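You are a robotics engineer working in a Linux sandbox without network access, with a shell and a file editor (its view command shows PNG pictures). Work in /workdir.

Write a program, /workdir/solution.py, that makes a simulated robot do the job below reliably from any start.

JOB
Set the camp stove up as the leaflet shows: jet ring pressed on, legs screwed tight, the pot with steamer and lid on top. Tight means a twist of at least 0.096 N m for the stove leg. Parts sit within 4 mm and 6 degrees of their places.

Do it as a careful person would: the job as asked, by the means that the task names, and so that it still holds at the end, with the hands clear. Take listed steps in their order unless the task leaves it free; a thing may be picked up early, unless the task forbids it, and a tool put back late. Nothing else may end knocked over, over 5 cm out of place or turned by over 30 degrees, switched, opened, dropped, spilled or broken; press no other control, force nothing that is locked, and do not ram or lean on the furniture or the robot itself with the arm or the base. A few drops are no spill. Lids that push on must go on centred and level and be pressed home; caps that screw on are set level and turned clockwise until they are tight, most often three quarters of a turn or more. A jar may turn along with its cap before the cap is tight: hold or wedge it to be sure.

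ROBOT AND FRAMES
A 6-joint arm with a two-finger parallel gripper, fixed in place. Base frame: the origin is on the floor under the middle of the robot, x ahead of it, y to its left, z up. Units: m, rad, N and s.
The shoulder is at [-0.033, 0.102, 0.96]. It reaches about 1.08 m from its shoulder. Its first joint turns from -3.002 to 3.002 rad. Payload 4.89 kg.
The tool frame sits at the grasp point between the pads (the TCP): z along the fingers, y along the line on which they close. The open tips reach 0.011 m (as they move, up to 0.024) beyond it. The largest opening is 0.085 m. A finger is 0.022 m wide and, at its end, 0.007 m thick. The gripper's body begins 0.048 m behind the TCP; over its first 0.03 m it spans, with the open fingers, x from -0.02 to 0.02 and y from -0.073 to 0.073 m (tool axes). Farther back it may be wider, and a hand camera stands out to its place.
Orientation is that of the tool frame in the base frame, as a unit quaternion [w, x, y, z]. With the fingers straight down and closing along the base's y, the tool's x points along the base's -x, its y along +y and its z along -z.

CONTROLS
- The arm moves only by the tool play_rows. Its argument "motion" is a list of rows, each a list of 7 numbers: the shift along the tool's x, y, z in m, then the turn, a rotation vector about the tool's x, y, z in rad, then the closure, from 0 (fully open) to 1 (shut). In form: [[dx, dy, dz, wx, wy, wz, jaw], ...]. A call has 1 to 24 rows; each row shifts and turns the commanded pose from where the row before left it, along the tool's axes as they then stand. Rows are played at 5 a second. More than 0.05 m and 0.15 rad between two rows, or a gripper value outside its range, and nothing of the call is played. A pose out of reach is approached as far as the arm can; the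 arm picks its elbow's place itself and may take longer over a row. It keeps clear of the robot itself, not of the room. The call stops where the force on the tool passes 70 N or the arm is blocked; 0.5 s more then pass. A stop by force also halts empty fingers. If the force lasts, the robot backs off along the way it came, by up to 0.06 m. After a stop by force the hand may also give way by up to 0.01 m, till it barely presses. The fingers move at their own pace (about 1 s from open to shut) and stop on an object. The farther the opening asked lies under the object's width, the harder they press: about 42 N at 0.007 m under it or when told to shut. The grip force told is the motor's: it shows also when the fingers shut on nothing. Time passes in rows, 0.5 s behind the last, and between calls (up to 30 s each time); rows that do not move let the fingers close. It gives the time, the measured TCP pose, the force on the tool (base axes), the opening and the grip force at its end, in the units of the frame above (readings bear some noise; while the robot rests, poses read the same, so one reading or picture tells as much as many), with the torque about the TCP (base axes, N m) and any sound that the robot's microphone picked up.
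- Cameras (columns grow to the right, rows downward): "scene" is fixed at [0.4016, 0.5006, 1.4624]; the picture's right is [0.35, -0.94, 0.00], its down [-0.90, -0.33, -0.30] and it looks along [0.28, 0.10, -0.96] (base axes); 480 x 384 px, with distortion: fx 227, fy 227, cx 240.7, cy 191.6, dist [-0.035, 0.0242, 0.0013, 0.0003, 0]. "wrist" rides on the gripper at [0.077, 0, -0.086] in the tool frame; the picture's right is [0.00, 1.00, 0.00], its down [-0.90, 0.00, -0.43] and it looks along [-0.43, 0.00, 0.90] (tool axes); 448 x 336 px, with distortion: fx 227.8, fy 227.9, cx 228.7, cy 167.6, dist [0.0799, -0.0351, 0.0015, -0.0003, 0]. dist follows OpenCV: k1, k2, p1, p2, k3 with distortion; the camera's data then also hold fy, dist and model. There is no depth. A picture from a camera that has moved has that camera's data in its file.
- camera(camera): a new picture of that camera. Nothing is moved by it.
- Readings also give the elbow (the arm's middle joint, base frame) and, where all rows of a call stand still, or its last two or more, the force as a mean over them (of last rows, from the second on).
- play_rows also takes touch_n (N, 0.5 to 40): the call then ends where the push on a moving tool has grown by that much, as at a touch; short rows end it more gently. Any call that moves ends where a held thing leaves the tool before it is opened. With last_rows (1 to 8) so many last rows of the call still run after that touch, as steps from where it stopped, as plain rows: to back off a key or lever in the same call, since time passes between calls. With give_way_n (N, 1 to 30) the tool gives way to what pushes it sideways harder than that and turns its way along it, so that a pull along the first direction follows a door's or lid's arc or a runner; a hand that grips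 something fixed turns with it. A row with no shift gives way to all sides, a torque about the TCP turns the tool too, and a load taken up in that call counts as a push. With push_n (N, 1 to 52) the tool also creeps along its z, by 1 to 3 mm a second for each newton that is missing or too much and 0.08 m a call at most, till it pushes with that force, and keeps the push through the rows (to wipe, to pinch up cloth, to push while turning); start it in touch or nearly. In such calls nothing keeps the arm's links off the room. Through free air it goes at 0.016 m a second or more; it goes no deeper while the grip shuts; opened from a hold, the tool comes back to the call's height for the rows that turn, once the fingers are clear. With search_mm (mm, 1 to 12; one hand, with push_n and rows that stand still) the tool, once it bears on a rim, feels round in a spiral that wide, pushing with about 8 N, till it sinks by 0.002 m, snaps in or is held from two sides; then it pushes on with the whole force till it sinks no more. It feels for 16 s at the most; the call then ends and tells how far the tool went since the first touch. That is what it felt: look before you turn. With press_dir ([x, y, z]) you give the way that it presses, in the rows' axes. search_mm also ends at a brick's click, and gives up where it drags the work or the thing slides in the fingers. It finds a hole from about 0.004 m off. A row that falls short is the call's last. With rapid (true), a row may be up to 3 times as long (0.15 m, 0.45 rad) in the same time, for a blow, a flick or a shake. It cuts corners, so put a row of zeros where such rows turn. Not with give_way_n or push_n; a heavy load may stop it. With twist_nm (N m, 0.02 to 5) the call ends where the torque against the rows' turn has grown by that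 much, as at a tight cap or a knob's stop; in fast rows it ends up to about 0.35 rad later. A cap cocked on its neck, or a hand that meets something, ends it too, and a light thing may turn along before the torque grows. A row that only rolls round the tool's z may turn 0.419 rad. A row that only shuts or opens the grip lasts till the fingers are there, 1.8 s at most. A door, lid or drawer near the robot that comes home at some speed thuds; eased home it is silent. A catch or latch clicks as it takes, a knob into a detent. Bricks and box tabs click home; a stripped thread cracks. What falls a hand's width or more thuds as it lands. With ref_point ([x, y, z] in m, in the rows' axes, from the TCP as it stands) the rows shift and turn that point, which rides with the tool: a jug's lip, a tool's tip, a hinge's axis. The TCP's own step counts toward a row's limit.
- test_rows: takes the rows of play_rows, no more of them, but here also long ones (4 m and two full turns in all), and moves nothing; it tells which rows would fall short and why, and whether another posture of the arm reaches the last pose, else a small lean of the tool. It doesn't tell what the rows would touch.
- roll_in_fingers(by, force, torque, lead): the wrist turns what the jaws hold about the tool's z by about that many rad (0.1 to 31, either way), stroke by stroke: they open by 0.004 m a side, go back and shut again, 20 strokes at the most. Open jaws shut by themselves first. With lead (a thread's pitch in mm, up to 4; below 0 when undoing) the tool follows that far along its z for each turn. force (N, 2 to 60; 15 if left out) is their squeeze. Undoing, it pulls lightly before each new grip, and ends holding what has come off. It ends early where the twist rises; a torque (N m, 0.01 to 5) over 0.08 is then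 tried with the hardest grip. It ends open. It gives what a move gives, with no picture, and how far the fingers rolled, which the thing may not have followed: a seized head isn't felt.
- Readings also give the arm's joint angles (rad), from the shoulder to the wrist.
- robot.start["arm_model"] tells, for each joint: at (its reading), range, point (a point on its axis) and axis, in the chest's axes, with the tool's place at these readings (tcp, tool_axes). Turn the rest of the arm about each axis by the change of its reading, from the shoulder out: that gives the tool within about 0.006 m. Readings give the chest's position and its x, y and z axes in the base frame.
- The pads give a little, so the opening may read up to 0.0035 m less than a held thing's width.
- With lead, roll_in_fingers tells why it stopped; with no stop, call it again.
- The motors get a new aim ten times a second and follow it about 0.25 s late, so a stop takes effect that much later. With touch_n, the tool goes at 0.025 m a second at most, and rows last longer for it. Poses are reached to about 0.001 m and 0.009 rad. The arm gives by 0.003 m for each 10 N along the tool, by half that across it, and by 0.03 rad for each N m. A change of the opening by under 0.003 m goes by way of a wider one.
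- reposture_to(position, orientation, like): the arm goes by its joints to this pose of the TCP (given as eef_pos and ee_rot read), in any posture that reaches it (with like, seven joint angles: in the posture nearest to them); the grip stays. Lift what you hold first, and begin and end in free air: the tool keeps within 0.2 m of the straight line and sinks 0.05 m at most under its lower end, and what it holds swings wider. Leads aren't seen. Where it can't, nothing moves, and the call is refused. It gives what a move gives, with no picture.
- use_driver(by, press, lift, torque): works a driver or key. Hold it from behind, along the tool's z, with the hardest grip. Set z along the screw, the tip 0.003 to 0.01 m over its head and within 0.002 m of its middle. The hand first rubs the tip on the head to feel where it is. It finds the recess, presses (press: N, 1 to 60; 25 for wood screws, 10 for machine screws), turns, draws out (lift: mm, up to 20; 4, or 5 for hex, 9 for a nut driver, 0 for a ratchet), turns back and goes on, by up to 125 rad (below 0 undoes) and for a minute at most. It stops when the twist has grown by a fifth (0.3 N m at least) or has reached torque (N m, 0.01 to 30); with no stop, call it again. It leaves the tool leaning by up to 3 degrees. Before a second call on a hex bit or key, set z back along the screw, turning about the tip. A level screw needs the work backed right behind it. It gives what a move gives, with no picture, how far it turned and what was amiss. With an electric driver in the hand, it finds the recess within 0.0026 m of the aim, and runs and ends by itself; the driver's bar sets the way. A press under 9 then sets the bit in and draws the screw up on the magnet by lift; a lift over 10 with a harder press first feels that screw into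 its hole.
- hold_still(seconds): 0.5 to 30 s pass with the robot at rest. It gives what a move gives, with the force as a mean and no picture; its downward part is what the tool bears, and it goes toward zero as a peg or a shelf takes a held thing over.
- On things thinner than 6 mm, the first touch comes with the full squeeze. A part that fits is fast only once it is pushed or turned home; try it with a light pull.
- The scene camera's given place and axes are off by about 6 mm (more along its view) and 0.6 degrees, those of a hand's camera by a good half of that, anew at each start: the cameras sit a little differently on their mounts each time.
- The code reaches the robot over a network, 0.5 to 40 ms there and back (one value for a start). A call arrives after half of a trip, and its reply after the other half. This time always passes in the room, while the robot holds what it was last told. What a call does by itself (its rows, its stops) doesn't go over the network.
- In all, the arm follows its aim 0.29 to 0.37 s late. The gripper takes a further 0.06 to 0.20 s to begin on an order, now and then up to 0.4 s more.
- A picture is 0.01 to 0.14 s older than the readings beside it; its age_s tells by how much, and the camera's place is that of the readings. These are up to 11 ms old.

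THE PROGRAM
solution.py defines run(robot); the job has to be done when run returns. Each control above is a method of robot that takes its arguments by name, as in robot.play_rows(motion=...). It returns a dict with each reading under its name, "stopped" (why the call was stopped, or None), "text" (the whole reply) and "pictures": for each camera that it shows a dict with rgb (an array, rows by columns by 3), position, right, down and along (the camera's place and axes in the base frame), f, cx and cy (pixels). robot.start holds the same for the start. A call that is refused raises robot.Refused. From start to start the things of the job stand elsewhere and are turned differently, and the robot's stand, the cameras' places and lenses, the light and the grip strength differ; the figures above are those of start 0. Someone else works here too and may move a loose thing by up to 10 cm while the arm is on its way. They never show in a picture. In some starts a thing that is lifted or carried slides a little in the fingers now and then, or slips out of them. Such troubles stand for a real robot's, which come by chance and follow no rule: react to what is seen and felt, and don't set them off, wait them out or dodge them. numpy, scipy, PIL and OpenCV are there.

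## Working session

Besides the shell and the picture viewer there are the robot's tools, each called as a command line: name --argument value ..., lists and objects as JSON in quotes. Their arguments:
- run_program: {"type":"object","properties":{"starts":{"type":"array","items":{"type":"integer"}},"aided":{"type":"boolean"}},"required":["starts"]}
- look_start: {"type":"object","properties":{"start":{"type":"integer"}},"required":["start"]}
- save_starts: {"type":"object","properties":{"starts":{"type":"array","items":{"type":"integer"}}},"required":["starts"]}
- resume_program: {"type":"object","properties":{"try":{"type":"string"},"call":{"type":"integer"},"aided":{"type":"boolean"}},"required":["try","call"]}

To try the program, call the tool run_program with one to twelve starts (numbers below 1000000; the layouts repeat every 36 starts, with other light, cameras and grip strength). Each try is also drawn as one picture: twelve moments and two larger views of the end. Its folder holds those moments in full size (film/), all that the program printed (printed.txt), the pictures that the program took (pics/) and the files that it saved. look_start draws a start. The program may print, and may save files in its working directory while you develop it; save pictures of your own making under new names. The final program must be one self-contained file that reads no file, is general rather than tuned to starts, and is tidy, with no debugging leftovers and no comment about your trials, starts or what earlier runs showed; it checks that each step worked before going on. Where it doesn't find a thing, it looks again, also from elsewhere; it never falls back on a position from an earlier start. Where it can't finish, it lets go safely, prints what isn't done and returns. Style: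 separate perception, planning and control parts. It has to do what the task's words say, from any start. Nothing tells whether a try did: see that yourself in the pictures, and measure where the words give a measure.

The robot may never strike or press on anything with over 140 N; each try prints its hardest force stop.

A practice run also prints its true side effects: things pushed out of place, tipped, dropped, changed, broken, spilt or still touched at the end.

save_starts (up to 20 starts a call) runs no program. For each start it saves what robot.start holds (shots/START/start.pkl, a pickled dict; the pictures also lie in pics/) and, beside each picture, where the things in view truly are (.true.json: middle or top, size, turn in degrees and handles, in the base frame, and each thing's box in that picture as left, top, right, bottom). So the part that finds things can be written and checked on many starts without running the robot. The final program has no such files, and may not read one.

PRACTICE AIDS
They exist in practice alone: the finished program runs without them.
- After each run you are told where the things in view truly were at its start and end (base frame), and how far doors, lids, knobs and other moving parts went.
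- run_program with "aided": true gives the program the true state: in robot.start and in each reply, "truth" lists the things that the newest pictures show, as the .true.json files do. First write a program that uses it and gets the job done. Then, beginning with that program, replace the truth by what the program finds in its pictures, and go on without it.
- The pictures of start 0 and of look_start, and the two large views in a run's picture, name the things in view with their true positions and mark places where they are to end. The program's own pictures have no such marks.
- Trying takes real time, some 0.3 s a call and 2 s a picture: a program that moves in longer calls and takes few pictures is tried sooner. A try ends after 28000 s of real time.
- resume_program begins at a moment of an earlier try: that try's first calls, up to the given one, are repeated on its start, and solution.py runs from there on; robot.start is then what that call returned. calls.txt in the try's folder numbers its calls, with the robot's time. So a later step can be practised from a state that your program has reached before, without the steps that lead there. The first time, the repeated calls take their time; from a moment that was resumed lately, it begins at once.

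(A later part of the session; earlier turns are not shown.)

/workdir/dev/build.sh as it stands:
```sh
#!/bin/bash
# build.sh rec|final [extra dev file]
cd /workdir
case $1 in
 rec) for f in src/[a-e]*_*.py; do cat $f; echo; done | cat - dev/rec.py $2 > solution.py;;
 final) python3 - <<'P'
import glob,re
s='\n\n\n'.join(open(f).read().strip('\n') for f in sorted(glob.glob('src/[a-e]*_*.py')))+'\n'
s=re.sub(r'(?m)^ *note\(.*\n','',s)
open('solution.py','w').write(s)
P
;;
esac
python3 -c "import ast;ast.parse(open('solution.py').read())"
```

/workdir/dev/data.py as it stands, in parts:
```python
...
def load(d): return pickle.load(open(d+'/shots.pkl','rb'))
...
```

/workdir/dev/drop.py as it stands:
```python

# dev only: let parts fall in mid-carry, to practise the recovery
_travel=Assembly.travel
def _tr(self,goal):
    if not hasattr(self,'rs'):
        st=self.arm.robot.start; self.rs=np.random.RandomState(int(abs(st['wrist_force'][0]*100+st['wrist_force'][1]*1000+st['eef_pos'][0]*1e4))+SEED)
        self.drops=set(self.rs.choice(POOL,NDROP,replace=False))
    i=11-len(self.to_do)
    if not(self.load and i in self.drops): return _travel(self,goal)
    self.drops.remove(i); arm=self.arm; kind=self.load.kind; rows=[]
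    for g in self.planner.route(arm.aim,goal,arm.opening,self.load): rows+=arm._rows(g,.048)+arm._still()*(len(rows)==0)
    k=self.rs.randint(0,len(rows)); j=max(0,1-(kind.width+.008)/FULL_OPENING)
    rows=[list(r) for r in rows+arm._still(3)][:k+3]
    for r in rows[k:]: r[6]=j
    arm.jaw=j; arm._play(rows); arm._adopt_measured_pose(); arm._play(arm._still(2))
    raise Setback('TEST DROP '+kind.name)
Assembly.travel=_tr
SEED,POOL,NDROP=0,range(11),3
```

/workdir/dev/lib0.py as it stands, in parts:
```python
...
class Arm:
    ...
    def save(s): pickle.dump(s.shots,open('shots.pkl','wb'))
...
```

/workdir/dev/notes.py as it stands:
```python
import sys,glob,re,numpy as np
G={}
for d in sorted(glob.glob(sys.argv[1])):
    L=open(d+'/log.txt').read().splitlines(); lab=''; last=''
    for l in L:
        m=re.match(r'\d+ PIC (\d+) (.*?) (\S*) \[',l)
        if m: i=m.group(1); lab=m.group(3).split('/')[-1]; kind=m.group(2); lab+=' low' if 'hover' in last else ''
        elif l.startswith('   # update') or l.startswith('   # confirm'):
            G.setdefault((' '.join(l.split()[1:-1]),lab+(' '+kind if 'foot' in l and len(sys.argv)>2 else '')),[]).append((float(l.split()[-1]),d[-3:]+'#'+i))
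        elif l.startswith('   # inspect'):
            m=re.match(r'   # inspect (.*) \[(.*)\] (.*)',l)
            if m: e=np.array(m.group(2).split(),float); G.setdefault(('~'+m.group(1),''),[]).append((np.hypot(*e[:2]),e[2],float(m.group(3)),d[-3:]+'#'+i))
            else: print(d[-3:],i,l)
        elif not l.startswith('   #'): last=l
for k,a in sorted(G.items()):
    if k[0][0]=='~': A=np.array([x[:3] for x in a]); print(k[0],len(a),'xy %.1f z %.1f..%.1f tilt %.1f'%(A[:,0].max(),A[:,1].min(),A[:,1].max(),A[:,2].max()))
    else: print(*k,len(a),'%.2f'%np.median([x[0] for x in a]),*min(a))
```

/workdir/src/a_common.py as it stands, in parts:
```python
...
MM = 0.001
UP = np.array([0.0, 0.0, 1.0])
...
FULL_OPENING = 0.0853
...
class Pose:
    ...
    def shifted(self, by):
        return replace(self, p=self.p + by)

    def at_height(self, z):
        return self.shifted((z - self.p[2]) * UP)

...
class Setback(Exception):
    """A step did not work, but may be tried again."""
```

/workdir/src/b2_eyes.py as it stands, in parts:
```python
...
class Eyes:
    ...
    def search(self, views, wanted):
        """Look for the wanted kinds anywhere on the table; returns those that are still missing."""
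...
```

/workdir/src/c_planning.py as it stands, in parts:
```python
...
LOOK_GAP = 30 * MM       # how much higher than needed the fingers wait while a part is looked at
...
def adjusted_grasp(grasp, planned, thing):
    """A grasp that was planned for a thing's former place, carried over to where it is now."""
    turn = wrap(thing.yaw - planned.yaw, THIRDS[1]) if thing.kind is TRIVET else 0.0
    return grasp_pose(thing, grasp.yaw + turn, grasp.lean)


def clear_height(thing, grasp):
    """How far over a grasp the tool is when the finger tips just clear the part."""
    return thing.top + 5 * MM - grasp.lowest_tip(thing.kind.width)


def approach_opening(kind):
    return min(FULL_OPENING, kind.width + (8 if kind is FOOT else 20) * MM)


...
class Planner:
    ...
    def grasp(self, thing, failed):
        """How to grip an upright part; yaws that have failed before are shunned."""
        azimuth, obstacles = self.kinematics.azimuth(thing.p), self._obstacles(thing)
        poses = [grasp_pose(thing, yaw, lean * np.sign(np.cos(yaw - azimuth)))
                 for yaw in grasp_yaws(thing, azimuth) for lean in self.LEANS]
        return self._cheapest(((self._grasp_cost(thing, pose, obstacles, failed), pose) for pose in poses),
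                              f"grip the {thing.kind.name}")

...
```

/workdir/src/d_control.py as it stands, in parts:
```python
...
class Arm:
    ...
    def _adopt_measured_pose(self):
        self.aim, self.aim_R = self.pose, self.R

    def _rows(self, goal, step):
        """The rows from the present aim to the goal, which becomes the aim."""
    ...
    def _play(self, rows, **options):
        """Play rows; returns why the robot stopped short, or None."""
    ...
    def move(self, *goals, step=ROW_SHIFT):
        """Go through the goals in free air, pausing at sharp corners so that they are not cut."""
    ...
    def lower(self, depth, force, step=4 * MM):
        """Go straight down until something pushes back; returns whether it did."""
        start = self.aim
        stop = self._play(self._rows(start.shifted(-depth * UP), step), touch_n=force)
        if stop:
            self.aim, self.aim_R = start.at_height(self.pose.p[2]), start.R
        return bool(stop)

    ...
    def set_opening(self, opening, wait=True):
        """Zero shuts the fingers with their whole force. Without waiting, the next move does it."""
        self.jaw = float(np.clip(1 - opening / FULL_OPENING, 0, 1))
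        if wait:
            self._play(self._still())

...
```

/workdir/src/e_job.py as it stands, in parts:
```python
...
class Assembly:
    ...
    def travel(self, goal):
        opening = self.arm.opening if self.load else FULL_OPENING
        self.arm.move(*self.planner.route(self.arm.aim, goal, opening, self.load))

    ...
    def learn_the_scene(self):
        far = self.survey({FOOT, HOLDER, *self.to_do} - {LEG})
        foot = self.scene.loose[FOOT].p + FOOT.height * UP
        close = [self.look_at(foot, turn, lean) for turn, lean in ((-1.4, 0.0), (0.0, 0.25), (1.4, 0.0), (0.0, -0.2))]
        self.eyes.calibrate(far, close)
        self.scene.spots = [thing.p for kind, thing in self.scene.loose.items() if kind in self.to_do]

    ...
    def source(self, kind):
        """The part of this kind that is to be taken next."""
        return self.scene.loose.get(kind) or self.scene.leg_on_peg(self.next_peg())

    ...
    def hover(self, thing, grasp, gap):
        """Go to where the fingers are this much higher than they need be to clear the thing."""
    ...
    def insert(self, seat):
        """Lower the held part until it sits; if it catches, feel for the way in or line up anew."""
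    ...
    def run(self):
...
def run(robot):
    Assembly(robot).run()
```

```bash
cd /workdir && cat > dev/ed.py <<'P'
class Ed:
    def __init__(s,p): s.p='/workdir/src/'+p; s.s=open(s.p).read()
    def __call__(s,a,b,n=1):
        assert s.s.count(a)==n,(s.s.count(a),a)
        s.s=s.s.replace(a,b); open(s.p,'w').write(s.s)
P
python3 - <<'P'
import sys; sys.path.insert(0,'dev')
from ed import Ed
e=Ed('e_job.py')
e('''    def hover(self, thing, grasp, gap):
        """Go to where the fingers are this much higher than they need be to clear the thing."""
        pose = grasp.shifted((clear_height(thing, grasp) + gap) * UP)
        if gap < LOOK_GAP:
            self.arm.set_opening(approach_opening(thing.kind), wait=False)
            self.arm.move(grasp.at_height(self.arm.aim.p[2]), pose)
        else:
            self.arm.set_opening(FULL_OPENING, wait=False)
            self.travel(pose)
''','''    def hover(self, thing, grasp, gap=LOOK_GAP):
        """Go to where the open fingers are this much higher than they need be to clear the thing."""
        self.arm.set_opening(FULL_OPENING, wait=False)
        self.travel(grasp.shifted((clear_height(thing, grasp) + gap) * UP))

    def come_close(self, thing, grasp):
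        """From hovering, narrow the fingers and bring them down to just over the thing."""
        arm = self.arm
        arm.set_opening(approach_opening(thing.kind))
        arm.move(grasp.at_height(arm.aim.p[2]))
        if arm.lower(arm.aim.p[2] - grasp.p[2] - clear_height(thing, grasp) - 3 * MM, force=5):
            self.failed.append(grasp.yaw)
            raise Setback(f"the hand has met something over the {thing.kind.name}")
''')
e('self.hover(planned, grasp, LOOK_GAP)','self.hover(planned, grasp)')
e('self.hover(planned, adjusted_grasp(grasp, planned, self.source(kind)), 3 * MM)','self.come_close(planned, adjusted_grasp(grasp, planned, self.source(kind)))')
e('''        self.hover(leg, grasp, LOOK_GAP)
        self.hover(leg, grasp, 3 * MM)
''','''        self.hover(leg, grasp)
        self.come_close(leg, grasp)
''')
e('self.hover(foot, grasp, 3 * MM)','self.come_close(foot, grasp)')
e('''            self.hover(thing, grasp, LOOK_GAP)
            self.hover(thing, grasp, 3 * MM)
''','''            self.hover(thing, grasp)
            self.come_close(thing, grasp)
''')
e('''    def run(self):
        try:
            self.learn_the_scene()
''','''    def run(self):
        try:
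            self.learn_the_scene()
''')
d=Ed('d_control.py')
d('''                raise Setback(f"a move was stopped ({stop})")
''','''                raise Setback(f"a move was stopped ({stop})")
            if np.linalg.norm(self.reply["wrist_force"]) > self.BUMP:
                self._adopt_measured_pose()
                self._play(self._rows(self.aim.shifted(25 * MM * UP), step))
                raise Setback("the hand has met something on its way")
''')
d('''0.41, 24
''','''0.41, 24
    BUMP = 15  # N; more than any free move or any carried part asks for
''')
P
dev/build.sh rec && python3 -c "import solution"; python3 dev/notes.py 'runs/019_start11*'; grep -h "# found" runs/019_start11*/log.txt; python3 - <<'P'
import glob,re,numpy as np
# largest force at the end of free moves
m=[]
for f in glob.glob('/workdir/runs/01[679]_start*/log.txt'):
    if 'start85' in f: continue
    for l in open(f):
        r=re.search(r"^\d+ [\d.]+ (.*?) \d+  \[.* F \[(.*?)\]",l)
        if r: m.append((np.linalg.norm(np.array(r.group(2).split(','),float)),r.group(1),f[-20:-8]))
for x in sorted(m)[::-1][:8]: print(x)
P
```

```text
confirm burner inspect 5 0.52 0.48 113#14
confirm burner line_up 10 0.54 0.51 112#12
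confirm jet ring inspect 5 0.62 0.6 114#24
confirm jet ring line_up 11 0.52 0.5 112#22
confirm leg inspect 15 0.32 0.22 113#34
confirm leg line_up 30 0.40 0.23 113#27
confirm lid inspect 5 0.69 0.68 113#78
confirm lid line_up 10 0.60 0.59 112#72
confirm pot inspect 5 0.61 0.6 112#62
confirm pot line_up 10 0.57 0.55 112#60
confirm steamer inspect 5 0.53 0.5 113#73
confirm steamer line_up 10 0.44 0.39 113#71
confirm trivet inspect 5 0.35 0.27 115#49
confirm trivet line_up 10 0.41 0.35 112#49
confirm wick tube inspect 5 0.55 0.49 113#19
confirm wick tube line_up 10 0.52 0.47 112#18
confirm wind shield inspect 5 0.52 0.49 113#44
confirm wind shield line_up 10 0.48 0.38 113#42
update burner drift low 10 0.52 0.5 112#11
update jet ring drift low 10 0.61 0.58 112#21
update leg holder drift low 30 0.48 0.42 110#26
update lid drift low 10 0.68 0.66 113#75
update pot drift low 16 0.63 0.59 114#50
update steamer drift low 13 0.43 0.04 112#63
update stove foot inspect 55 0.43 0.33 112#45
update stove foot line_up 55 0.43 0.32 113#76
update trivet drift low 10 0.38 0.33 113#46
update wick tube drift low 10 0.57 0.54 110#16
update wind shield drift low 10 0.53 0.41 115#41
~burner 5 xy 0.5 z -0.9..-0.0 tilt 0.2
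~jet ring 5 xy 0.5 z -0.3..0.2 tilt 0.3
~leg 15 xy 0.4 z -2.1..1.4 tilt 0.1
~lid 5 xy 1.0 z -0.8..0.1 tilt 0.3
~pot 5 xy 0.9 z -0.3..0.4 tilt 0.3
~steamer 5 xy 1.5 z -0.8..-0.2 tilt 0.9
~trivet 5 xy 0.6 z -0.8..-0.3 tilt 0.7
~wick tube 5 xy 0.6 z 0.2..1.0 tilt 0.3
~wind shield 5 xy 1.7 z -0.4..-0.0 tilt 0.4
   # found pot [827.8 327.8 772.5] 0.00
   # found pot [873.1 354.4 772.1] 0.00
   # found pot [712.6 362.  772.9] 0.00
   # found steamer [858.5 298.6 759. ] 0.00
(np.float64(8.845337754998392), 'leg bring_foot_within_reach', '/016_start87')
(np.float64(8.188406438373708), 'leg bring_foot_within_reach', '/016_start97')
(np.float64(7.602631123499285), 'leg bring_foot_within_reach', '/016_start94')
(np.float64(6.539113089708726), 'leg bring_foot_within_reach/close_on', '/016_start87')
(np.float64(5.212485011968859), 'leg screw_tight', '/016_start72')
(np.float64(4.952776998815917), 'leg fit_leg/screw_tight', '019_start114')
(np.float64(4.519955751995809), 'leg screw_tight', '/016_start72')
(np.float64(4.357751713900185), 'jet ring pick/close_on', '016_start100')
```

```bash
cd /workdir && for r in 110 112 113; do grep -B4 "setback" runs/019_start$r/log.txt | sed -E 's/fit_(part|leg)\///; s/ +/ /g' | cut -c1-130 | grep -v "setback"; done; grep -l "left the tool" runs/*/log.txt | wc -l;  grep -H "left the tool" runs/*/log.txt | grep -v "#" | awk '{print $1,$3,$4}' | sed 's/runs\///;s/\/log.txt.*: */ /'
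```

```text
239 625.4 pot take/close_on 8 {'touch_n': 5} [819.7 341.8 794.6] q6 -0.161 F [0.1, 0.1, 0.3] T -0.01 w 85.1 
240 627.4 pot take/close_on 1 [819.7 341.8 794.8] q6 -0.161 F [-0.4, 0.3, -1.0] T 0.0 w 77.7 
241 628.8 pot take 3 [818.6 342.9 824.2] q6 -0.159 F [0.0, -0.4, 0.6] T 0.01 w 67.1 
242 629.7 pot insert/line_up/travel 8 [818.6 342.3 831.8] q6 -0.161 F [-0.7, -0.6, 1.2] T 0.01 w 0.0 stopped in row 2: the held th
231 619.3 pot take/close_on 8 {'touch_n': 5} [861.8 389.1 794.5] q6 -0.148 F [-0.2, 0.2, 1.0] T -0.01 w 85.3 
232 621.3 pot take/close_on 1 [861.8 389.1 794.6] q6 -0.148 F [-1.3, 0.6, 0.0] T 0.0 w 78.7 
233 622.6 pot take 3 [861.7 389. 823.6] q6 -0.148 F [-0.7, -0.2, -0.7] T 0.03 w 78.7 
234 624.9 pot insert/line_up/travel 10 [767.3 417.6 939.1] q6 -0.175 F [-1.2, 0.7, 1.5] T -0.02 w 0.1 stopped in row 9: the held t
239 603.4 pot take/close_on 8 {'touch_n': 5} [718. 350. 795.] q6 -0.175 F [-0.8, -0.4, 0.8] T 0.01 w 85.1 
240 605.2 pot take/close_on 1 [718. 350. 795.4] q6 -0.175 F [0.5, 0.1, 0.0] T -0.01 w 78.1 
241 606.4 pot take 3 [718.7 350.8 825.3] q6 -0.175 F [0.6, -0.7, 0.4] T -0.02 w 75.0 
242 607.5 pot insert/line_up/travel 8 [718.8 350.1 851.4] q6 -0.175 F [-0.8, 0.4, -0.1] T 0.0 w 3.5 stopped in row 3: the held thi
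--
284 670.5 steamer take/close_on 5 {'touch_n': 5} [858.6 300.2 781.4] q6 -0.162 F [0.0, -0.5, -0.1] T 0.0 w 85.5 
285 672.3 steamer take/close_on 1 [858.7 300.2 781.7] q6 -0.162 F [0.7, -0.5, 3.1] T -0.01 w 78.7 
286 673.4 steamer take 2 [858.1 300.3 805.4] q6 -0.162 F [0.4, 0.1, 0.1] T 0.0 w 78.7 
287 675.3 steamer insert/line_up/travel 13 [850.9 301.6 983.6] q6 -0.166 F [-1.1, -0.4, -0.8] T 0.01 w 2.6 stopped in row 7: the h
6
016_start85 267 steamer insert/line_up/travel
016_start85 move was
017_start110 94 leg insert/line_up/travel
019_start110 242 pot fit_part/insert/line_up/travel
019_start112 234 pot fit_part/insert/line_up/travel
019_start113 242 pot fit_part/insert/line_up/travel
019_start113 287 steamer fit_part/insert/line_up/travel
019_start85 206 leg fit_leg/bring_foot_within_reach
```

```bash
cd /workdir && python3 - <<'P'
import glob,re,numpy as np
for kind in ('pot','steamer'):
  print(kind)
  for f in sorted(glob.glob('/workdir/runs/01[4-79]_start*/log.txt')):
    L=[l for l in open(f) if re.match(r'\d+ [\d.]+ '+kind,l)]
    out=[]
    for i,l in enumerate(L):
        if "'touch_n': 5" in l and i+3<len(L):
            g=lambda l:float(re.search(r' w ([\d.-]+)',l).group(1))
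            z=re.search(r'\[([\d. -]+)\] q6',l).group(1).split()[2]
            out.append(f"z{z} {g(L[i+1])} {g(L[i+2])} {g(L[i+3])}")
    if out: print(f.split('/')[-2][:3]+f.split('/')[-2][9:],' | '.join(out),end='; ')
  print()
P
```

```text
pot
0155 z794.1 77.6 77.6 77.6; 016100 z795.2 78.8 78.8 78.8; 016103 z795. 78.6 78.6 78.6; 016106 z795.1 77.7 77.7 77.7; 01672 z793.3 78.7 78.7 78.7; 01675 z794.4 79.1 79.1 78.4; 01684 z797.6 78.7 78.7 78.7; 01685 z794.1 78.0 78.0 77.6; 01686 z795.2 79.0 79.0 79.0; 01687 z795.5 78.8 78.8 78.8; 01693 z794.6 78.7 78.7 78.7; 01694 z794.7 78.4 78.4 78.4; 01697 z795.7 78.0 78.0 78.0; 017108 z795.1 78.9 78.9 78.9; 017109 z795.6 77.7 77.7 77.3; 017111 z794.3 78.7 78.7 78.7; 019110 z794.6 77.7 67.1 0.0 | z791.8 78.8 78.8 78.8; 019112 z794.5 78.7 78.7 0.1 | z794.1 78.0 78.0 78.0; 019113 z795. 78.1 75.0 3.5 | z795.8 77.7 77.7 77.7; 019114 z794.3 78.7 78.7 78.7; 019115 z794.8 78.8 78.8 78.8; 
steamer
0155 z782.3 79.0 79.0 79.0; 016100 z782.5 78.9 78.9 78.9; 016103 z782.2 77.5 77.5 77.5; 016106 z780.9 78.3 78.3 78.3; 01672 z784.2 78.8 78.8 78.8; 01675 z781.2 78.0 78.0 78.0; 01684 z781. 78.5 78.5 78.5; 01685 z782.9 78.9 78.9 0.0; 01686 z782.6 78.1 78.1 78.1; 01687 z783.1 78.2 78.2 78.2; 01693 z782. 78.4 78.4 78.4; 01694 z780.5 78.5 78.5 78.5; 01697 z783.8 78.5 78.5 78.5; 017108 z781.3 79.0 79.0 79.0; 017109 z780.5 78.0 78.0 77.6; 017111 z780. 78.0 78.0 78.0; 019110 z780.6 78.3 78.3 78.3; 019112 z781.2 78.8 78.8 78.8; 019113 z781.4 78.7 78.7 2.6 | z780.1 78.8 78.8 78.8; 019114 z779.2 78.7 78.7 78.7; 019115 z780.3 79.0 79.0 79.0; 
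```

```bash
cd /workdir && dev/build.sh rec dev/drop.py && python3 -c "import solution"
```

```text
(no output)
```

run_program --starts '[85,116,117,118,119,120]' --aided true

```text
start 85: the program ran to its end; ended at 1090 s after 445 calls; force stops 0; side effects: none; picture: runs/020_start85/film.png
truly, at the start (base frame, m): stove foot middle [0.692, 0.605, 0.751], turned 117.0 degrees; brass burner middle [0.458, 0.543, 0.758], turned -145.0 degrees; wick tube middle [0.587, 0.402, 0.76], turned -73.0 degrees; wind shield middle [0.71, 0.341, 0.769], turned -71.0 degrees; trivet middle [0.412, 0.776, 0.745], turned 58.0 degrees; enamel pot middle [0.789, 0.482, 0.773], turned -43.0 degrees; steamer basket middle [0.922, 0.455, 0.76], turned -22.0 degrees; pot lid middle [0.552, 0.49, 0.753], turned -143.0 degrees; jet ring middle [0.383, 0.639, 0.75], turned -143.0 degrees; stove leg middle [0.465, 0.693, 0.789], turned -55.0 degrees; stove leg middle [0.493, 0.654, 0.789], turned -55.0 degrees; stove leg middle [0.52, 0.615, 0.789], turned -55.0 degrees
truly, at the end (base frame, m): stove foot middle [0.678, 0.595, 0.751], turned 115.0 degrees; brass burner middle [0.678, 0.595, 0.77], turned -169.0 degrees; wind shield middle [0.679, 0.596, 0.781], turned -46.0 degrees; trivet middle [0.679, 0.605, 0.827], turned -5.0 degrees; enamel pot middle [0.679, 0.595, 0.865], turned 145.0 degrees; steamer basket middle [0.777, 0.619, 0.76], turned -11.0 degrees; pot lid middle [0.552, 0.49, 0.753], turned -143.0 degrees; jet ring middle [0.678, 0.595, 0.79], turned -165.0 degrees; stove leg middle [0.637, 0.575, 0.796], turned -76.0 degrees; stove leg middle [0.715, 0.569, 0.796], turned -162.0 degrees; stove leg middle [0.682, 0.639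, 0.796], turned -36.0 degrees; leaflet middle [0.803, 0.779, 0.873], turned -45.0 degrees; leg holder middle [0.493, 0.654, 0.748], turned -55.0 degrees
Setback: TEST DROP wind shield.
Setback: TEST DROP pot.
Setback: TEST DROP steamer.
Setback: there is no way to grip the steamer.
Setback: there is no way to grip the steamer.
Setback: there is no way to grip the steamer.
Setback: there is no way to grip the steamer.
Setback: there is no way to grip the steamer.
Stopped: the steamer could not be fitted. Not fitted: steamer, lid.

start 116: the program ran to its end; ended at 1353 s after 574 calls; force stops 0; side effects: none; picture: runs/020_start116/film.png
truly, at the start (base frame, m): stove foot middle [0.411, 0.483, 0.751], turned 52.0 degrees; brass burner middle [0.284, 0.556, 0.758], turned -113.0 degrees; wick tube middle [0.32, 0.397, 0.76], turned -25.0 degrees; wind shield middle [0.486, 0.296, 0.769], turned -65.0 degrees; trivet middle [0.273, 0.728, 0.745], turned -48.0 degrees; enamel pot middle [0.64, 0.341, 0.773], turned 135.0 degrees; steamer basket middle [0.794, 0.37, 0.76], turned 54.0 degrees; pot lid middle [0.6, 0.175, 0.753], turned 149.0 degrees; jet ring middle [0.547, 0.565, 0.75], turned -136.0 degrees; stove leg middle [0.387, 0.717, 0.789], turned -53.0 degrees; stove leg middle [0.416, 0.679, 0.789], turned -53.0 degrees; stove leg middle [0.444, 0.64, 0.789], turned -53.0 degrees; leg holder middle [0.416, 0.679, 0.748], turned -53.0 degrees
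truly, at the end (base frame, m): stove foot middle [0.411, 0.484, 0.751], turned 51.0 degrees; wind shield middle [0.411, 0.484, 0.781], turned 11.0 degrees; enamel pot middle [0.411, 0.485, 0.865], turned 159.0 degrees; steamer basket middle [0.741, 0.406, 0.778], turned 55.0 degrees; pot lid middle [0.6, 0.175, 0.753], turned 149.0 degrees; jet ring middle [0.411, 0.484, 0.79], turned -132.0 degrees; stove leg middle [0.376, 0.512, 0.796], turned 2.0 degrees; stove leg middle [0.453, 0.5, 0.796], turned -92.0 degrees; small brown carton left wall middle [0.938, 0.002, 0.749], turned to 2.0 degrees (shut 90.0, open 0.0); small brown carton left bottom flap middle [0.875, -0.061, 0.749], turned to 0.0 degrees (shut 90.0, open 0.0); small brown carton left top flap middle [1.002, 0.066, 0.749], turned to 0.0 degrees (shut 90.0, open 0.0); small brown carton front bottom flap middle [0.897, -0.089, 0.742], turned to 0.0 degrees (shut 90.0, open 0.0); mini lunch box middle [0.88, 0.16, 0.759], turned -48.0 degrees; small brown carton front top flap middle [1.029, 0.044, 0.742], turned to 0.0 degrees (shut 90.0, open 0.0); snack peanut pack middle [0.769, 0.052, 0.752], turned -42.0 degrees; small brown carton back wall middle [1.083, -0.143, 0.752], turned to 178.0 degrees (shut 90.0, open 0.0)
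truly, parts that move: small brown carton left top flap turns from 90 (shut) to 0 (open) degrees: 0 at the start, 0 to 0 on the way, 0 at the end; small brown carton left wall turns from 90 (shut) to 0 (open) degrees: 2 at the start, 2 to 2 on the way, 2 at the end; small brown carton front top flap turns from 90 (shut) to 0 (open) degrees: 0 at the start, 0 to 0 on the way, 0 at the end; small brown carton left bottom flap turns from 90 (shut) to 0 (open) degrees: 0 at the start, 0 to 0 on the way, 0 at the end; small brown carton front bottom flap turns from 90 (shut) to 0 (open) degrees: 0 at the start, 0 to 0 on the way, 0 at the end; small brown carton back bottom flap turns from 90 (shut) to 0 (open) degrees: 0 at the start, 0 to 0 on the way, 0 at the end; small brown carton right bottom flap turns from 90 (shut) to 0 (open) degrees: -0 at the start, -0 to -0 on the way, -0 at the end; small brown carton back wall turns from 90 (shut) to 0 (open) degrees: 178 at the start, 178 to 178 on the way, 178 at the end
Setback: TEST DROP burner.
Setback: TEST DROP wick tube.
Setback: TEST DROP steamer.
Setback: the steamer is lost.
Setback: the steamer is lost.
Setback: the steamer is lost.
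Setback: the steamer is lost.
Setback: there is no way to grip the steamer as it lies.
Stopped: the steamer could not be fitted. Not fitted: steamer, lid.

start 117: the program ran to its end; ended at 960 s after 421 calls; force stops 0; side effects: none; picture: runs/020_start117/film.png
truly, at the start (base frame, m): stove foot middle [0.479, 0.486, 0.751], turned 55.0 degrees; brass burner middle [0.345, 0.754, 0.758], turned -42.0 degrees; wick tube middle [0.306, 0.435, 0.76], turned -43.0 degrees; wind shield middle [0.527, 0.293, 0.769], turned -45.0 degrees; trivet middle [0.243, 0.632, 0.745], turned 78.0 degrees; enamel pot middle [0.611, 0.384, 0.773], turned 133.0 degrees; steamer basket middle [0.722, 0.284, 0.76], turned -71.0 degrees; pot lid middle [0.621, 0.202, 0.753], turned -35.0 degrees; jet ring middle [0.417, 0.363, 0.75], turned -137.0 degrees; stove leg middle [0.478, 0.686, 0.789], turned -47.0 degrees; stove leg middle [0.511, 0.651, 0.789], turned -47.0 degrees; stove leg middle [0.544, 0.616, 0.789], turned -47.0 degrees; leg holder middle [0.511, 0.651, 0.748], turned -47.0 degrees; leaflet middle [0.667, 0.696, 0.873], turned -44.0 degrees
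truly, at the end (base frame, m): stove foot middle [0.48, 0.485, 0.751], turned 54.0 degrees; wind shield middle [0.481, 0.485, 0.781], turned -82.0 degrees; trivet middle [0.47, 0.491, 0.827], turned 54.0 degrees; enamel pot middle [0.48, 0.485, 0.865], turned 151.0 degrees; steamer basket middle [0.48, 0.485, 0.892], turned -45.0 degrees; pot lid middle [0.479, 0.485, 0.919], turned -5.0 degrees; jet ring middle [0.48, 0.485, 0.79], turned -120.0 degrees; stove leg middle [0.475, 0.44, 0.796], turned 0.0 degrees; stove leg middle [0.444, 0.512, 0.796], turned -154.0 degrees; leg holder middle [0.511, 0.651, 0.748], turned -47.0 degrees; leaflet middle [0.667, 0.696, 0.873], turned -44.0 degrees
Setback: TEST DROP burner.
Setback: TEST DROP leg.
Setback: there is no way to grip the leg as it lies.
Setback: there is no way to grip the leg as it lies.
Setback: TEST DROP pot.
The stove is set up.

start 118: the program ran to its end; ended at 828 s after 379 calls; force stops 0; side effects: none; picture: runs/020_start118/film.png
truly, at the start (base frame, m): stove foot middle [0.621, 0.543, 0.751], turned -155.0 degrees; brass burner middle [0.322, 0.599, 0.758], turned -142.0 degrees; wick tube middle [0.397, 0.377, 0.76], turned -54.0 degrees; wind shield middle [0.573, 0.321, 0.769], turned 77.0 degrees; trivet middle [0.412, 0.534, 0.745], turned 51.0 degrees; enamel pot middle [0.742, 0.407, 0.773], turned -28.0 degrees; steamer basket middle [0.777, 0.271, 0.76], turned -103.0 degrees; pot lid middle [0.652, 0.198, 0.753], turned 49.0 degrees; jet ring middle [0.252, 0.531, 0.75], turned 130.0 degrees; stove leg middle [0.415, 0.704, 0.789], turned -49.0 degrees; stove leg middle [0.446, 0.667, 0.789], turned -49.0 degrees; stove leg middle [0.478, 0.631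, 0.789], turned -49.0 degrees; leg holder middle [0.446, 0.667, 0.748], turned -49.0 degrees
truly, at the end (base frame, m): stove foot middle [0.621, 0.543, 0.751], turned -156.0 degrees; wind shield middle [0.622, 0.542, 0.784], turned 74.0 degrees; trivet middle [0.609, 0.545, 0.827], turned 84.0 degrees; enamel pot middle [0.622, 0.545, 0.865], turned -14.0 degrees; steamer basket middle [0.622, 0.544, 0.892], turned -79.0 degrees; pot lid middle [0.623, 0.543, 0.919], turned 78.0 degrees; jet ring middle [0.621, 0.544, 0.79], turned 102.0 degrees; stove leg middle [0.576, 0.548, 0.796], turned -110.0 degrees; stove leg middle [0.64, 0.502, 0.796], turned -4.0 degrees; leaflet middle [0.756, 0.697, 0.873], turned -45.0 degrees; leg holder middle [0.446, 0.667, 0.748], turned -49.0 degrees
truly, parts that move: small brown carton left wall turns from 90 (shut) to 0 (open) degrees: 2 at the start, 2 to 2 on the way, 2 at the end; small brown carton left bottom flap turns from 90 (shut) to 0 (open) degrees: 0 at the start, 0 to 0 on the way, 0 at the end
Setback: TEST DROP leg.
Setback: TEST DROP wind shield.
Setback: TEST DROP lid.
The stove is set up.

start 119: the program ran to its end; ended at 1025 s after 467 calls; force stops 0; side effects: none; picture: runs/020_start119/film.png
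truly, at the start (base frame, m): stove foot middle [0.625, 0.559, 0.751], turned 41.0 degrees; brass burner middle [0.476, 0.511, 0.758], turned -3.0 degrees; wick tube middle [0.294, 0.6, 0.76], turned -112.0 degrees; wind shield middle [0.618, 0.331, 0.769], turned 59.0 degrees; trivet middle [0.514, 0.732, 0.745], turned -5.0 degrees; enamel pot middle [0.766, 0.506, 0.773], turned -51.0 degrees; steamer basket middle [0.86, 0.418, 0.76], turned 61.0 degrees; pot lid middle [0.729, 0.208, 0.753], turned -38.0 degrees; jet ring middle [0.737, 0.393, 0.75], turned 85.0 degrees; stove leg middle [0.387, 0.669, 0.789], turned -37.0 degrees; stove leg middle [0.425, 0.639, 0.789], turned -37.0 degrees; stove leg middle [0.464, 0.61, 0.789], turned -37.0 degrees
truly, at the end (base frame, m): stove foot middle [0.624, 0.557, 0.751], turned 39.0 degrees; brass burner middle [0.623, 0.557, 0.77], turned -40.0 degrees; wind shield middle [0.625, 0.558, 0.781], turned 13.0 degrees; trivet middle [0.617, 0.566, 0.827], turned 40.0 degrees; enamel pot middle [0.623, 0.557, 0.865], turned -41.0 degrees; steamer basket middle [0.624, 0.557, 0.892], turned 79.0 degrees; pot lid middle [0.624, 0.557, 0.919], turned -102.0 degrees; jet ring middle [0.623, 0.557, 0.79], turned 101.0 degrees; stove leg middle [0.608, 0.515, 0.796], turned -45.0 degrees; stove leg middle [0.595, 0.592, 0.796], turned 8.0 degrees; leaflet middle [0.739, 0.78, 0.873], turned -44.0 degrees; leg holder middle [0.425, 0.639, 0.748], turned -38.0 degrees
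Setback: TEST DROP jet ring.
Setback: TEST DROP leg.
Setback: TEST DROP lid.
Setback: the lid is lost.
The stove is set up.

start 120: the program ran to its end; ended at 1028 s after 449 calls; force stops 0; side effects: none; picture: runs/020_start120/film.png
truly, at the start (base frame, m): stove foot middle [0.65, 0.61, 0.751], turned -8.0 degrees; brass burner middle [0.459, 0.574, 0.758], turned -137.0 degrees; wick tube middle [0.272, 0.693, 0.76], turned 44.0 degrees; wind shield middle [0.535, 0.419, 0.769], turned 106.0 degrees; trivet middle [0.368, 0.846, 0.745], turned -5.0 degrees; enamel pot middle [0.925, 0.5, 0.773], turned -53.0 degrees; steamer basket middle [0.793, 0.423, 0.76], turned -67.0 degrees; pot lid middle [0.708, 0.291, 0.753], turned -58.0 degrees; jet ring middle [0.425, 0.67, 0.75], turned -76.0 degrees; stove leg middle [0.476, 0.806, 0.789], turned -50.0 degrees; stove leg middle [0.507, 0.769, 0.789], turned -50.0 degrees; stove leg middle [0.538, 0.733, 0.789], turned -50.0 degrees
truly, at the end (base frame, m): stove foot middle [0.649, 0.61, 0.751], turned -9.0 degrees; wind shield middle [0.648, 0.609, 0.781], turned 109.0 degrees; trivet middle [0.652, 0.621, 0.827], turned -9.0 degrees; enamel pot middle [0.65, 0.609, 0.865], turned -38.0 degrees; steamer basket middle [0.65, 0.608, 0.892], turned -52.0 degrees; pot lid middle [0.649, 0.609, 0.919], turned -36.0 degrees; jet ring middle [0.65, 0.609, 0.79], turned -93.0 degrees; stove leg middle [0.607, 0.593, 0.796], turned -64.0 degrees; stove leg middle [0.684, 0.581, 0.796], turned -156.0 degrees; leaflet middle [0.757, 0.816, 0.873], turned -48.0 degrees; leg holder middle [0.507, 0.769, 0.748], turned -50.0 degrees
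Setback: TEST DROP jet ring.
Setback: TEST DROP leg.
Setback: TEST DROP trivet.
The stove is set up.
```

```bash
cd /workdir && cat > dev/recs.py <<'P'
import sys,glob,re,pickle,numpy as np
NM={'burner':'brass burner','wick tube':'wick tube','jet ring':'jet ring','leg':'stove leg','wind shield':'wind shield','trivet':'trivet','pot':'enamel pot','steamer':'steamer basket','lid':'pot lid'}
for d in sorted(glob.glob(sys.argv[1])):
    sh=pickle.load(open(d+'/shots.pkl','rb')); i=0; print(d[5:]); n=0
    for l in open(d+'/log.txt'):
        m=re.match(r'(\d+) PIC (\d+)',l)
        if m: n,i=int(m.group(1)),int(m.group(2))
        if l.startswith('   # setback') and 'TEST' not in l: print('   SB',n,l[13:70].strip())
        m=re.match(r'   # found (.*) \[(.*)\] (.*)',l)
        if m:
            p=np.array(m.group(2).split(),float)/1000; c=[t for j in(i-1,i) for t in sh[j][2]['truth'] if t['name']==NM[m.group(1)] and 'centre' in t]
            if not c: print('  ',n,'#%d'%i,m.group(1),'FALSE',p); continue
            t=min(c,key=lambda t:np.linalg.norm(t['centre']-p)); f=sh[i][2]['state']['loose']['stove foot'][0]
            print('  ',n,'#%d'%i,m.group(1),t['centre'],'tilt',t['tilt'],'found',round(float(m.group(3))),'err',np.round((p-t['centre'])*1000).astype(int),'foot',round(1000*np.hypot(*(p-f)[:2])))
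P
python3 dev/recs.py 'runs/020*'; grep "inspect wind" runs/020_start118/log.txt; python3 - <<'P'
import pickle
sh=pickle.load(open('/workdir/runs/020_start118/shots.pkl','rb'))
for i,(n,p,o) in enumerate(sh):
    if n.startswith('wind'): print(i,n[-22:],[(t['centre'],t['tilt'],t['foot_top_z']) for t in o['truth'] if t['name']=='wind shield'])
P
```

```text
020_start116
   48 #16 burner [0.373, 0.492, 0.779] tilt 10 found 10 err [0 1 0] foot 39
   73 #21 burner [0.284, 0.557, 0.758] tilt 0 found 0 err [0 0 0] foot 147
   123 #33 wick tube [0.325, 0.398, 0.756] tilt 90 found 90 err [0 1 1] foot 121
   148 #38 wick tube [0.319, 0.397, 0.76] tilt 0 found 0 err [0 0 0] foot 127
   SB 413 the steamer is lost
   SB 458 the steamer is lost
   SB 497 the steamer is lost
   SB 545 the steamer is lost
   570 #167 steamer [0.741, 0.406, 0.778] tilt 80 found 38 err [ 543 -438   -1] foot 1014
   SB 570 there is no way to grip the steamer as it lies
020_start117
   47 #16 burner [0.416, 0.594, 0.758] tilt 0 found 0 err [0 0 0] foot 125
   211 #48 leg [0.521, 0.503, 0.796] tilt 0 found 90 err [125  85 -46] foot 196
   SB 211 there is no way to grip the leg as it lies
   224 #53 leg [0.521, 0.503, 0.796] tilt 0 found 90 err [120  84 -48] foot 191
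   SB 224 there is no way to grip the leg as it lies
   237 #58 leg [0.478, 0.596, 0.784] tilt 0 found 0 err [0 0 0] foot 111
   347 #80 pot [0.622, 0.377, 0.773] tilt 0 found 0 err [0 0 0] foot 178
020_start118
   151 #36 leg [0.463, 0.516, 0.784] tilt 0 found 0 err [0 0 0] foot 160
   250 #53 wind shield [0.622, 0.542, 0.784] tilt 3 found 3 err [ 0 -1 -2] foot 2
   350 #75 lid [0.652, 0.196, 0.753] tilt 0 found 0 err [1 0 0] foot 349
020_start119
   90 #26 jet ring [0.737, 0.393, 0.75] tilt 0 found 0 err [-1  0  0] foot 200
   180 #43 leg [0.425, 0.639, 0.789] tilt 0 found 0 err [ 0  0 -1] foot 216
   SB 401 the lid is lost
   414 #97 lid [0.651, 0.484, 0.78] tilt 81 found 80 err [-1  0  1] foot 78
   439 #102 lid [0.294, 0.601, 0.753] tilt 0 found 0 err [0 0 0] foot 333
020_start120
   93 #26 jet ring [0.51, 0.637, 0.75] tilt 0 found 0 err [ 0 -1  0] foot 143
   144 #38 leg [0.615, 0.725, 0.748] tilt 90 found 90 err [ 1 -1 -1] foot 120
   170 #43 leg [0.462, 0.572, 0.748] tilt 90 found 90 err [-1  1  0] foot 193
   195 #48 leg [0.46, 0.574, 0.784] tilt 0 found 0 err [ 0 -1 -1] foot 194
   348 #75 trivet [0.508, 0.737, 0.75] tilt 5 found 0 err [  1 -12  -2] foot 183
020_start85
   244 #47 wind shield [0.664, 0.469, 0.769] tilt 0 found 0 err [0 0 0] foot 126
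   340 #70 pot [0.851, 0.281, 0.773] tilt 180 found 0 err [0 0 0] foot 358
   389 #82 steamer [0.777, 0.619, 0.76] tilt 0 found 2 err [ 0  0 -1] foot 101
   SB 389 there is no way to grip the steamer
   402 #87 steamer [0.777, 0.619, 0.76] tilt 0 found 0 err [0 0 0] foot 100
   SB 402 there is no way to grip the steamer
   415 #92 steamer [0.777, 0.619, 0.76] tilt 0 found 0 err [0 0 0] foot 100
   SB 415 there is no way to grip the steamer
   428 #97 steamer [0.777, 0.619, 0.76] tilt 0 found 0 err [0 0 0] foot 101
   SB 428 there is no way to grip the steamer
   441 #102 steamer [0.777, 0.619, 0.76] tilt 0 found 0 err [0 0 0] foot 101
   SB 441 there is no way to grip the steamer
47 it_part/approach/drift [([0.573, 0.321, 0.769], 0, [0.74, 0.798])]
48 it_part/approach/drift [([0.573, 0.321, 0.769], 0, [0.74, 0.798])]
49 er/find_fallen/look_at [([0.622, 0.542, 0.784], 3, [0.751, 0.817])]
50 er/find_fallen/look_at [([0.622, 0.542, 0.784], 3, [0.751, 0.817])]
51 er/find_fallen/look_at [([0.622, 0.542, 0.784], 3, [0.751, 0.817])]
52 er/find_fallen/look_at [([0.622, 0.542, 0.784], 3, [0.751, 0.817])]
53 er/find_fallen/look_at [([0.622, 0.542, 0.784], 3, [0.751, 0.817])]
```

```bash
cd /workdir && cat > dev/pics.py <<'P'
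# pics.py out scale ncols run#idx ...
import pickle,sys,numpy as np,cv2
from PIL import Image
out=sys.argv[1]; sc=float(sys.argv[2]); nc=int(sys.argv[3]); ims=[]; C={}
for a in sys.argv[4:]:
    r,i=a.split('#'); r='runs/'+r.replace('_','_start')
    if r not in C: C[r]=pickle.load(open(r+'/shots.pkl','rb'))
    im=cv2.resize(C[r][int(i)][1]['rgb'],None,fx=sc,fy=sc,interpolation=cv2.INTER_CUBIC)
    cv2.putText(im,a,(5,20),0,0.6,(255,255,0),2); ims.append(im)
while len(ims)%nc: ims.append(ims[0]*0)
Image.fromarray(np.vstack([np.hstack(ims[r:r+nc]) for r in range(0,len(ims),nc)])).save(out)
P
python3 dev/pics.py v/a.png 1 3 020_85#69 020_85#70 020_85#82 020_116#81 020_116#82 020_117#47 ; grep "# fallen" runs/020_start116/log.txt | sed -n 9,14p | cut -c1-170;  grep -n "PIC.*steamer.*find_fallen" runs/020_start116/log.txt | head -1 | cut -c1-50; grep "# fallen" runs/020_start117/log.txt | sed -n 3,8p | cut -c1-170; grep "# fallen pot" runs/020_start85/log.txt;  cat dev/data.py dev/t_fall.py dev/fallen.py
```

```text
   # fallen steamer [ 19.2 860.6 201.7 784.1  41.1] [ 16.7 742.7 406.9 774.7 158.6] [ 15.8 741.9 410.3 771.3 160.2]
   # fallen steamer [  30.4 1198.5   75.4  781.   117.5] [  26.6 1174.5  265.2  783.8  104.6] [ 25.4 884.4 172.3 784.2 137.2]
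   # fallen steamer [  18.6 1162.   123.8  781.   103.5] [  17.8 1166.9  118.9  781.   103.4] [  17.5 1197.3  117.3  779.9  143.3]
   # fallen steamer [  30.2 1264.4   14.   781.5  112.7] [  25.9 1264.8   12.2  781.2   67.2] [  22.3 1258.6   78.6  782.1   42. ]
   # fallen steamer [  19.2 1229.4   14.6  782.7  140.3] [  16.8 1225.8   65.8  781.9  101. ] [  15.2 1211.5   65.8  781.    67.2]
   # fallen steamer [  36.8 1255.7   88.3  782.7   41.7] [  28.5 1264.1   13.6  782.5  112.5] [  25.9 1366.1  -72.   781.8  114.8]
484:381 PIC 81 steamer recover/find_fallen/look_at
   # fallen leg [ 24.2 627.3 578.2 781.3  37.1] [ 22.4 478.  596.7 782.1   0.2] [ 21.8 478.  596.8 782.6   0.6]
   # fallen leg [ 30.3 646.1 588.2 750.5  90. ] [ 25.1 633.1 600.1 751.6  90. ] [ 24.1 644.2 586.  754.5  99.4]
   # fallen leg [ 28.1 637.  597.5 751.   90. ] [ 27.4 708.6 527.9 753.1 101.9] [ 26.  477.9 595.4 784.1   0. ]
   # fallen leg [ 22.6 641.2 587.2 748.1  90. ] [ 22.2 629.9 597.4 749.8  90. ] [ 22.  656.4 574.4 748.1  90. ]
   # fallen leg [ 28.9 475.2 596.8 783.9   6.7] [ 27.7 477.7 595.5 784.1   0. ] [ 27.1 477.5 595.6 784.1   0. ]
   # fallen leg [ 26.7 477.8 595.5 784.1   0. ] [ 26.7 477.9 595.4 784.1   0. ] [ 26.7 477.9 595.4 784.1   0. ]
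   # fallen pot [ 18.3 561.3 497.4 772.6 180. ] [ 18.1 561.3 497.2 772.6 180. ] [ 17.7 560.6 498.9 771.5 176.9]
   # fallen pot [ 58.9 850.9 280.5 772.6   0. ] [ 58.8 850.9 280.5 772.6   0. ] [ 56.4 851.2 280.4 771.8   0.7]
   # fallen pot [ 57.6 850.8 281.  772.6   0. ] [ 57.6 850.8 281.  772.6   0. ] [ 57.6 850.8 281.  772.6   0. ]
import os
os.environ['OMP_NUM_THREADS']=os.environ['OPENBLAS_NUM_THREADS']='1'
import pickle,glob,os,sys,numpy as np,cv2
from PIL import Image
np.set_printoptions(suppress=True,precision=2,linewidth=200)
DBG=[]
def note(*a): DBG.append(a)
for f in sorted(glob.glob('/workdir/src/[ab]*.py')): exec(compile(open(f).read(),f,'exec'))
exec(open('/workdir/dev/aid_eyes.py').read().split('class TruthEyes')[0])
def load(d): return pickle.load(open(d+'/shots.pkl','rb'))
def tool(o):
    q=o['ee_rot']; return np.array(o['eef_pos']),Rotation.from_quat([*q[1:],q[0]]).as_matrix()
def mkview(s,cam): return View(s[1],*tool(s[2]),s[2]['width'],cam if isinstance(cam,Camera) else Camera(cam[:3],rotation(cam[3:])))
def truths(s): return [true_thing(t) for t in s[2]['truth'] or [] if t['name'] in NAMES and 'foot_top_z' in t]
def draw(v,things,sc=2,col=(255,255,0),im=None,others=()):
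    if im is None:
        im=cv2.resize(v.rgb,None,fx=sc,fy=sc,interpolation=cv2.INTER_CUBIC)
        m=cv2.resize(v.clear.astype(np.uint8),None,fx=sc,fy=sc,interpolation=cv2.INTER_NEAREST); im[cv2.morphologyEx(m,cv2.MORPH_GRADIENT,np.ones((2,2)))>0]=(0,255,255)
    for t in things:
        p,d=v.visible_outline(t,[*things,*others],3*MM)
        for u in (v.project(t.p+p@t.R.T)+.5)*sc-.5: cv2.circle(im,(int(round(u[0]*8)),int(round(u[1]*8))),6,col,-1,cv2.LINE_AA,3)
    return im
def mont(ims,nc,out):
    ims=list(ims)
    while len(ims)%nc: ims.append(ims[0]*0)
    Image.fromarray(np.vstack([np.hstack(ims[r:r+nc]) for r in range(0,len(ims),nc)])).save(out)
FULL=sorted(glob.glob('/workdir/runs/016*'))
ALL=sorted(glob.glob('/workdir/runs/014*'))+FULL
def truemount(d):
    return pickle.load(open('/workdir/dev/mounts.pkl','rb'))[os.path.basename(d)]
cv2.setNumThreads(1)
KIND={k.name:k for k in SHAPES}
def loadcal(d):
    a=pickle.load(open(d+'/cal.pkl','rb')); sc=Scene(); E=Eyes(sc); E.camera.shift,E.camera.turn,E.camera.tint,sc.table=a[:4]
    sc.loose={KIND[k]:Thing(KIND[k],*v) for k,v in a[4].items()}; sc.easel=a[5] and Thing(EASEL,*a[5]); sc.clutter=a[6]; return E,sc
def crop(im,v,p,half,sc):
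    u=((v.project(p)+.5)*sc).astype(int); im=np.pad(im,((half,half),(half,half),(0,0))); u=np.clip(u,0,[im.shape[1]-2*half,im.shape[0]-2*half]); return im[u[1]:u[1]+2*half,u[0]:u[0]+2*half].copy()
exec(open('/workdir/dev/fallen.py').read().split("if __name__")[0])
import time
from multiprocessing import Pool
def one(c):
    d,ii,ss=c; E,sc=loadcal(d); kind=KIND[ss[0][0].split(':')[0]]; st=ss[0][2]['state']
    sc.loose={KIND[k]:Thing(KIND[k],p,R) for k,(p,R) in st['loose'].items()}; sc.pegs=st['pegs']; sc.fitted=[Thing(KIND[k],p) for k,p in st['fitted']]
    vs=[mkview(s,E.camera) for s in ss]; aim=lambda v,r:v.eye+r*(v.tool_R@[-.28,0,.96])
    T=[t for s in ss for t in s[2]['truth'] if NAMES.get(t['name']) is kind and 'centre' in t]
    t=min(T,key=lambda t:level_distance(t['centre'],aim(vs[3],.22))); C=np.array(t['centre'])
    DBG.clear(); t0=time.time(); a=E.search_fallen(kind,vs[:3],aim(vs[0],.34),.11); t1=time.time(); F=DBG[-1][2]
    dist=np.linalg.norm(F[:,1:4]-C*1000,axis=1); lim=10+12*(kind is TRIVET); good=dist<lim+20
    other=np.array([min(np.linalg.norm(f[1:4]-np.array(u['centre'])*1000) for u in T) for f in F])>30+12*(kind is TRIVET)
    b=(E.search_fallen(kind,vs,C+[.005,-.005,0],0)+[None])[0]; G=DBG[-1][2]; G=G[np.argsort(-G[:,0])]
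    out=f"{d[-2:]}#{ii[0]} {kind.name[:7]} tilt {t['tilt']} far {F[good,0].max(initial=0):.0f}/{F[other,0].max(initial=0):.0f} {t1-t0:.0f}s close {G[0,0]:.0f}/{G[np.linalg.norm(G[:,1:]-G[0,1:],axis=1)>15,0].max(initial=0):.0f} err {np.round(G[0,1:]-[*C*1000,t['tilt']]).astype(int)}"
    im=crop(draw(vs[3],[b] if b else [],1.5,others=E._others(kind)),vs[3],C,100,1.5); cv2.putText(im,f"{d[-2:]}#{ii[0]}",(3,15),0,.5,(255,255,0),1)
    return out,im
if __name__=='__main__':
    sel=sys.argv[1:]; ims=[]
    cs=[c for c in cases() if not sel or f"{c[0][-2:]}#{c[1][0]}" in sel or c[2][0][0].split(':')[0] in sel]
    for o,im in Pool(2).imap(one,cs): print(o,flush=True); ims.append(im)
    mont(ims,8,'v/a.png')
exec(open('/workdir/dev/data.py').read())
def cases(pat='/workdir/runs/018*'):
    for d in sorted(glob.glob(pat)):
        sh=load(d); idx=[i for i,s in enumerate(sh) if s[0].endswith('fallen/look_at')]
        for a in range(0,len(idx)-4,5): yield d,idx[a:a+5],[sh[i] for i in idx[a:a+5]]
if __name__=='__main__':
    ims=[]
    for d,ii,ss in cases():
        kn=ss[0][0].split(':')[0]; v=mkview(ss[3],Camera()); aim=v.eye+.22*(v.tool_R@[-.28,0,.96])
        c=[t for t in ss[3][2]['truth'] if NAMES.get(t['name']) is KIND[kn] and 'centre' in t]
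        t=min(c,key=lambda t:level_distance(t['centre'],aim))
        if t['tilt']>2 or t['foot_top_z'][0]>.747:
            im=crop(cv2.resize(v.rgb,None,fx=1.5,fy=1.5,interpolation=cv2.INTER_CUBIC),v,np.array(t['centre']),125,1.5)
            cv2.putText(im,f"{d[-2:]}#{ii[0]} {kn} {t['tilt']}",(3,15),0,.5,(255,255,0),1); ims.append(im)
    mont(ims,6,'v/a.png')
```

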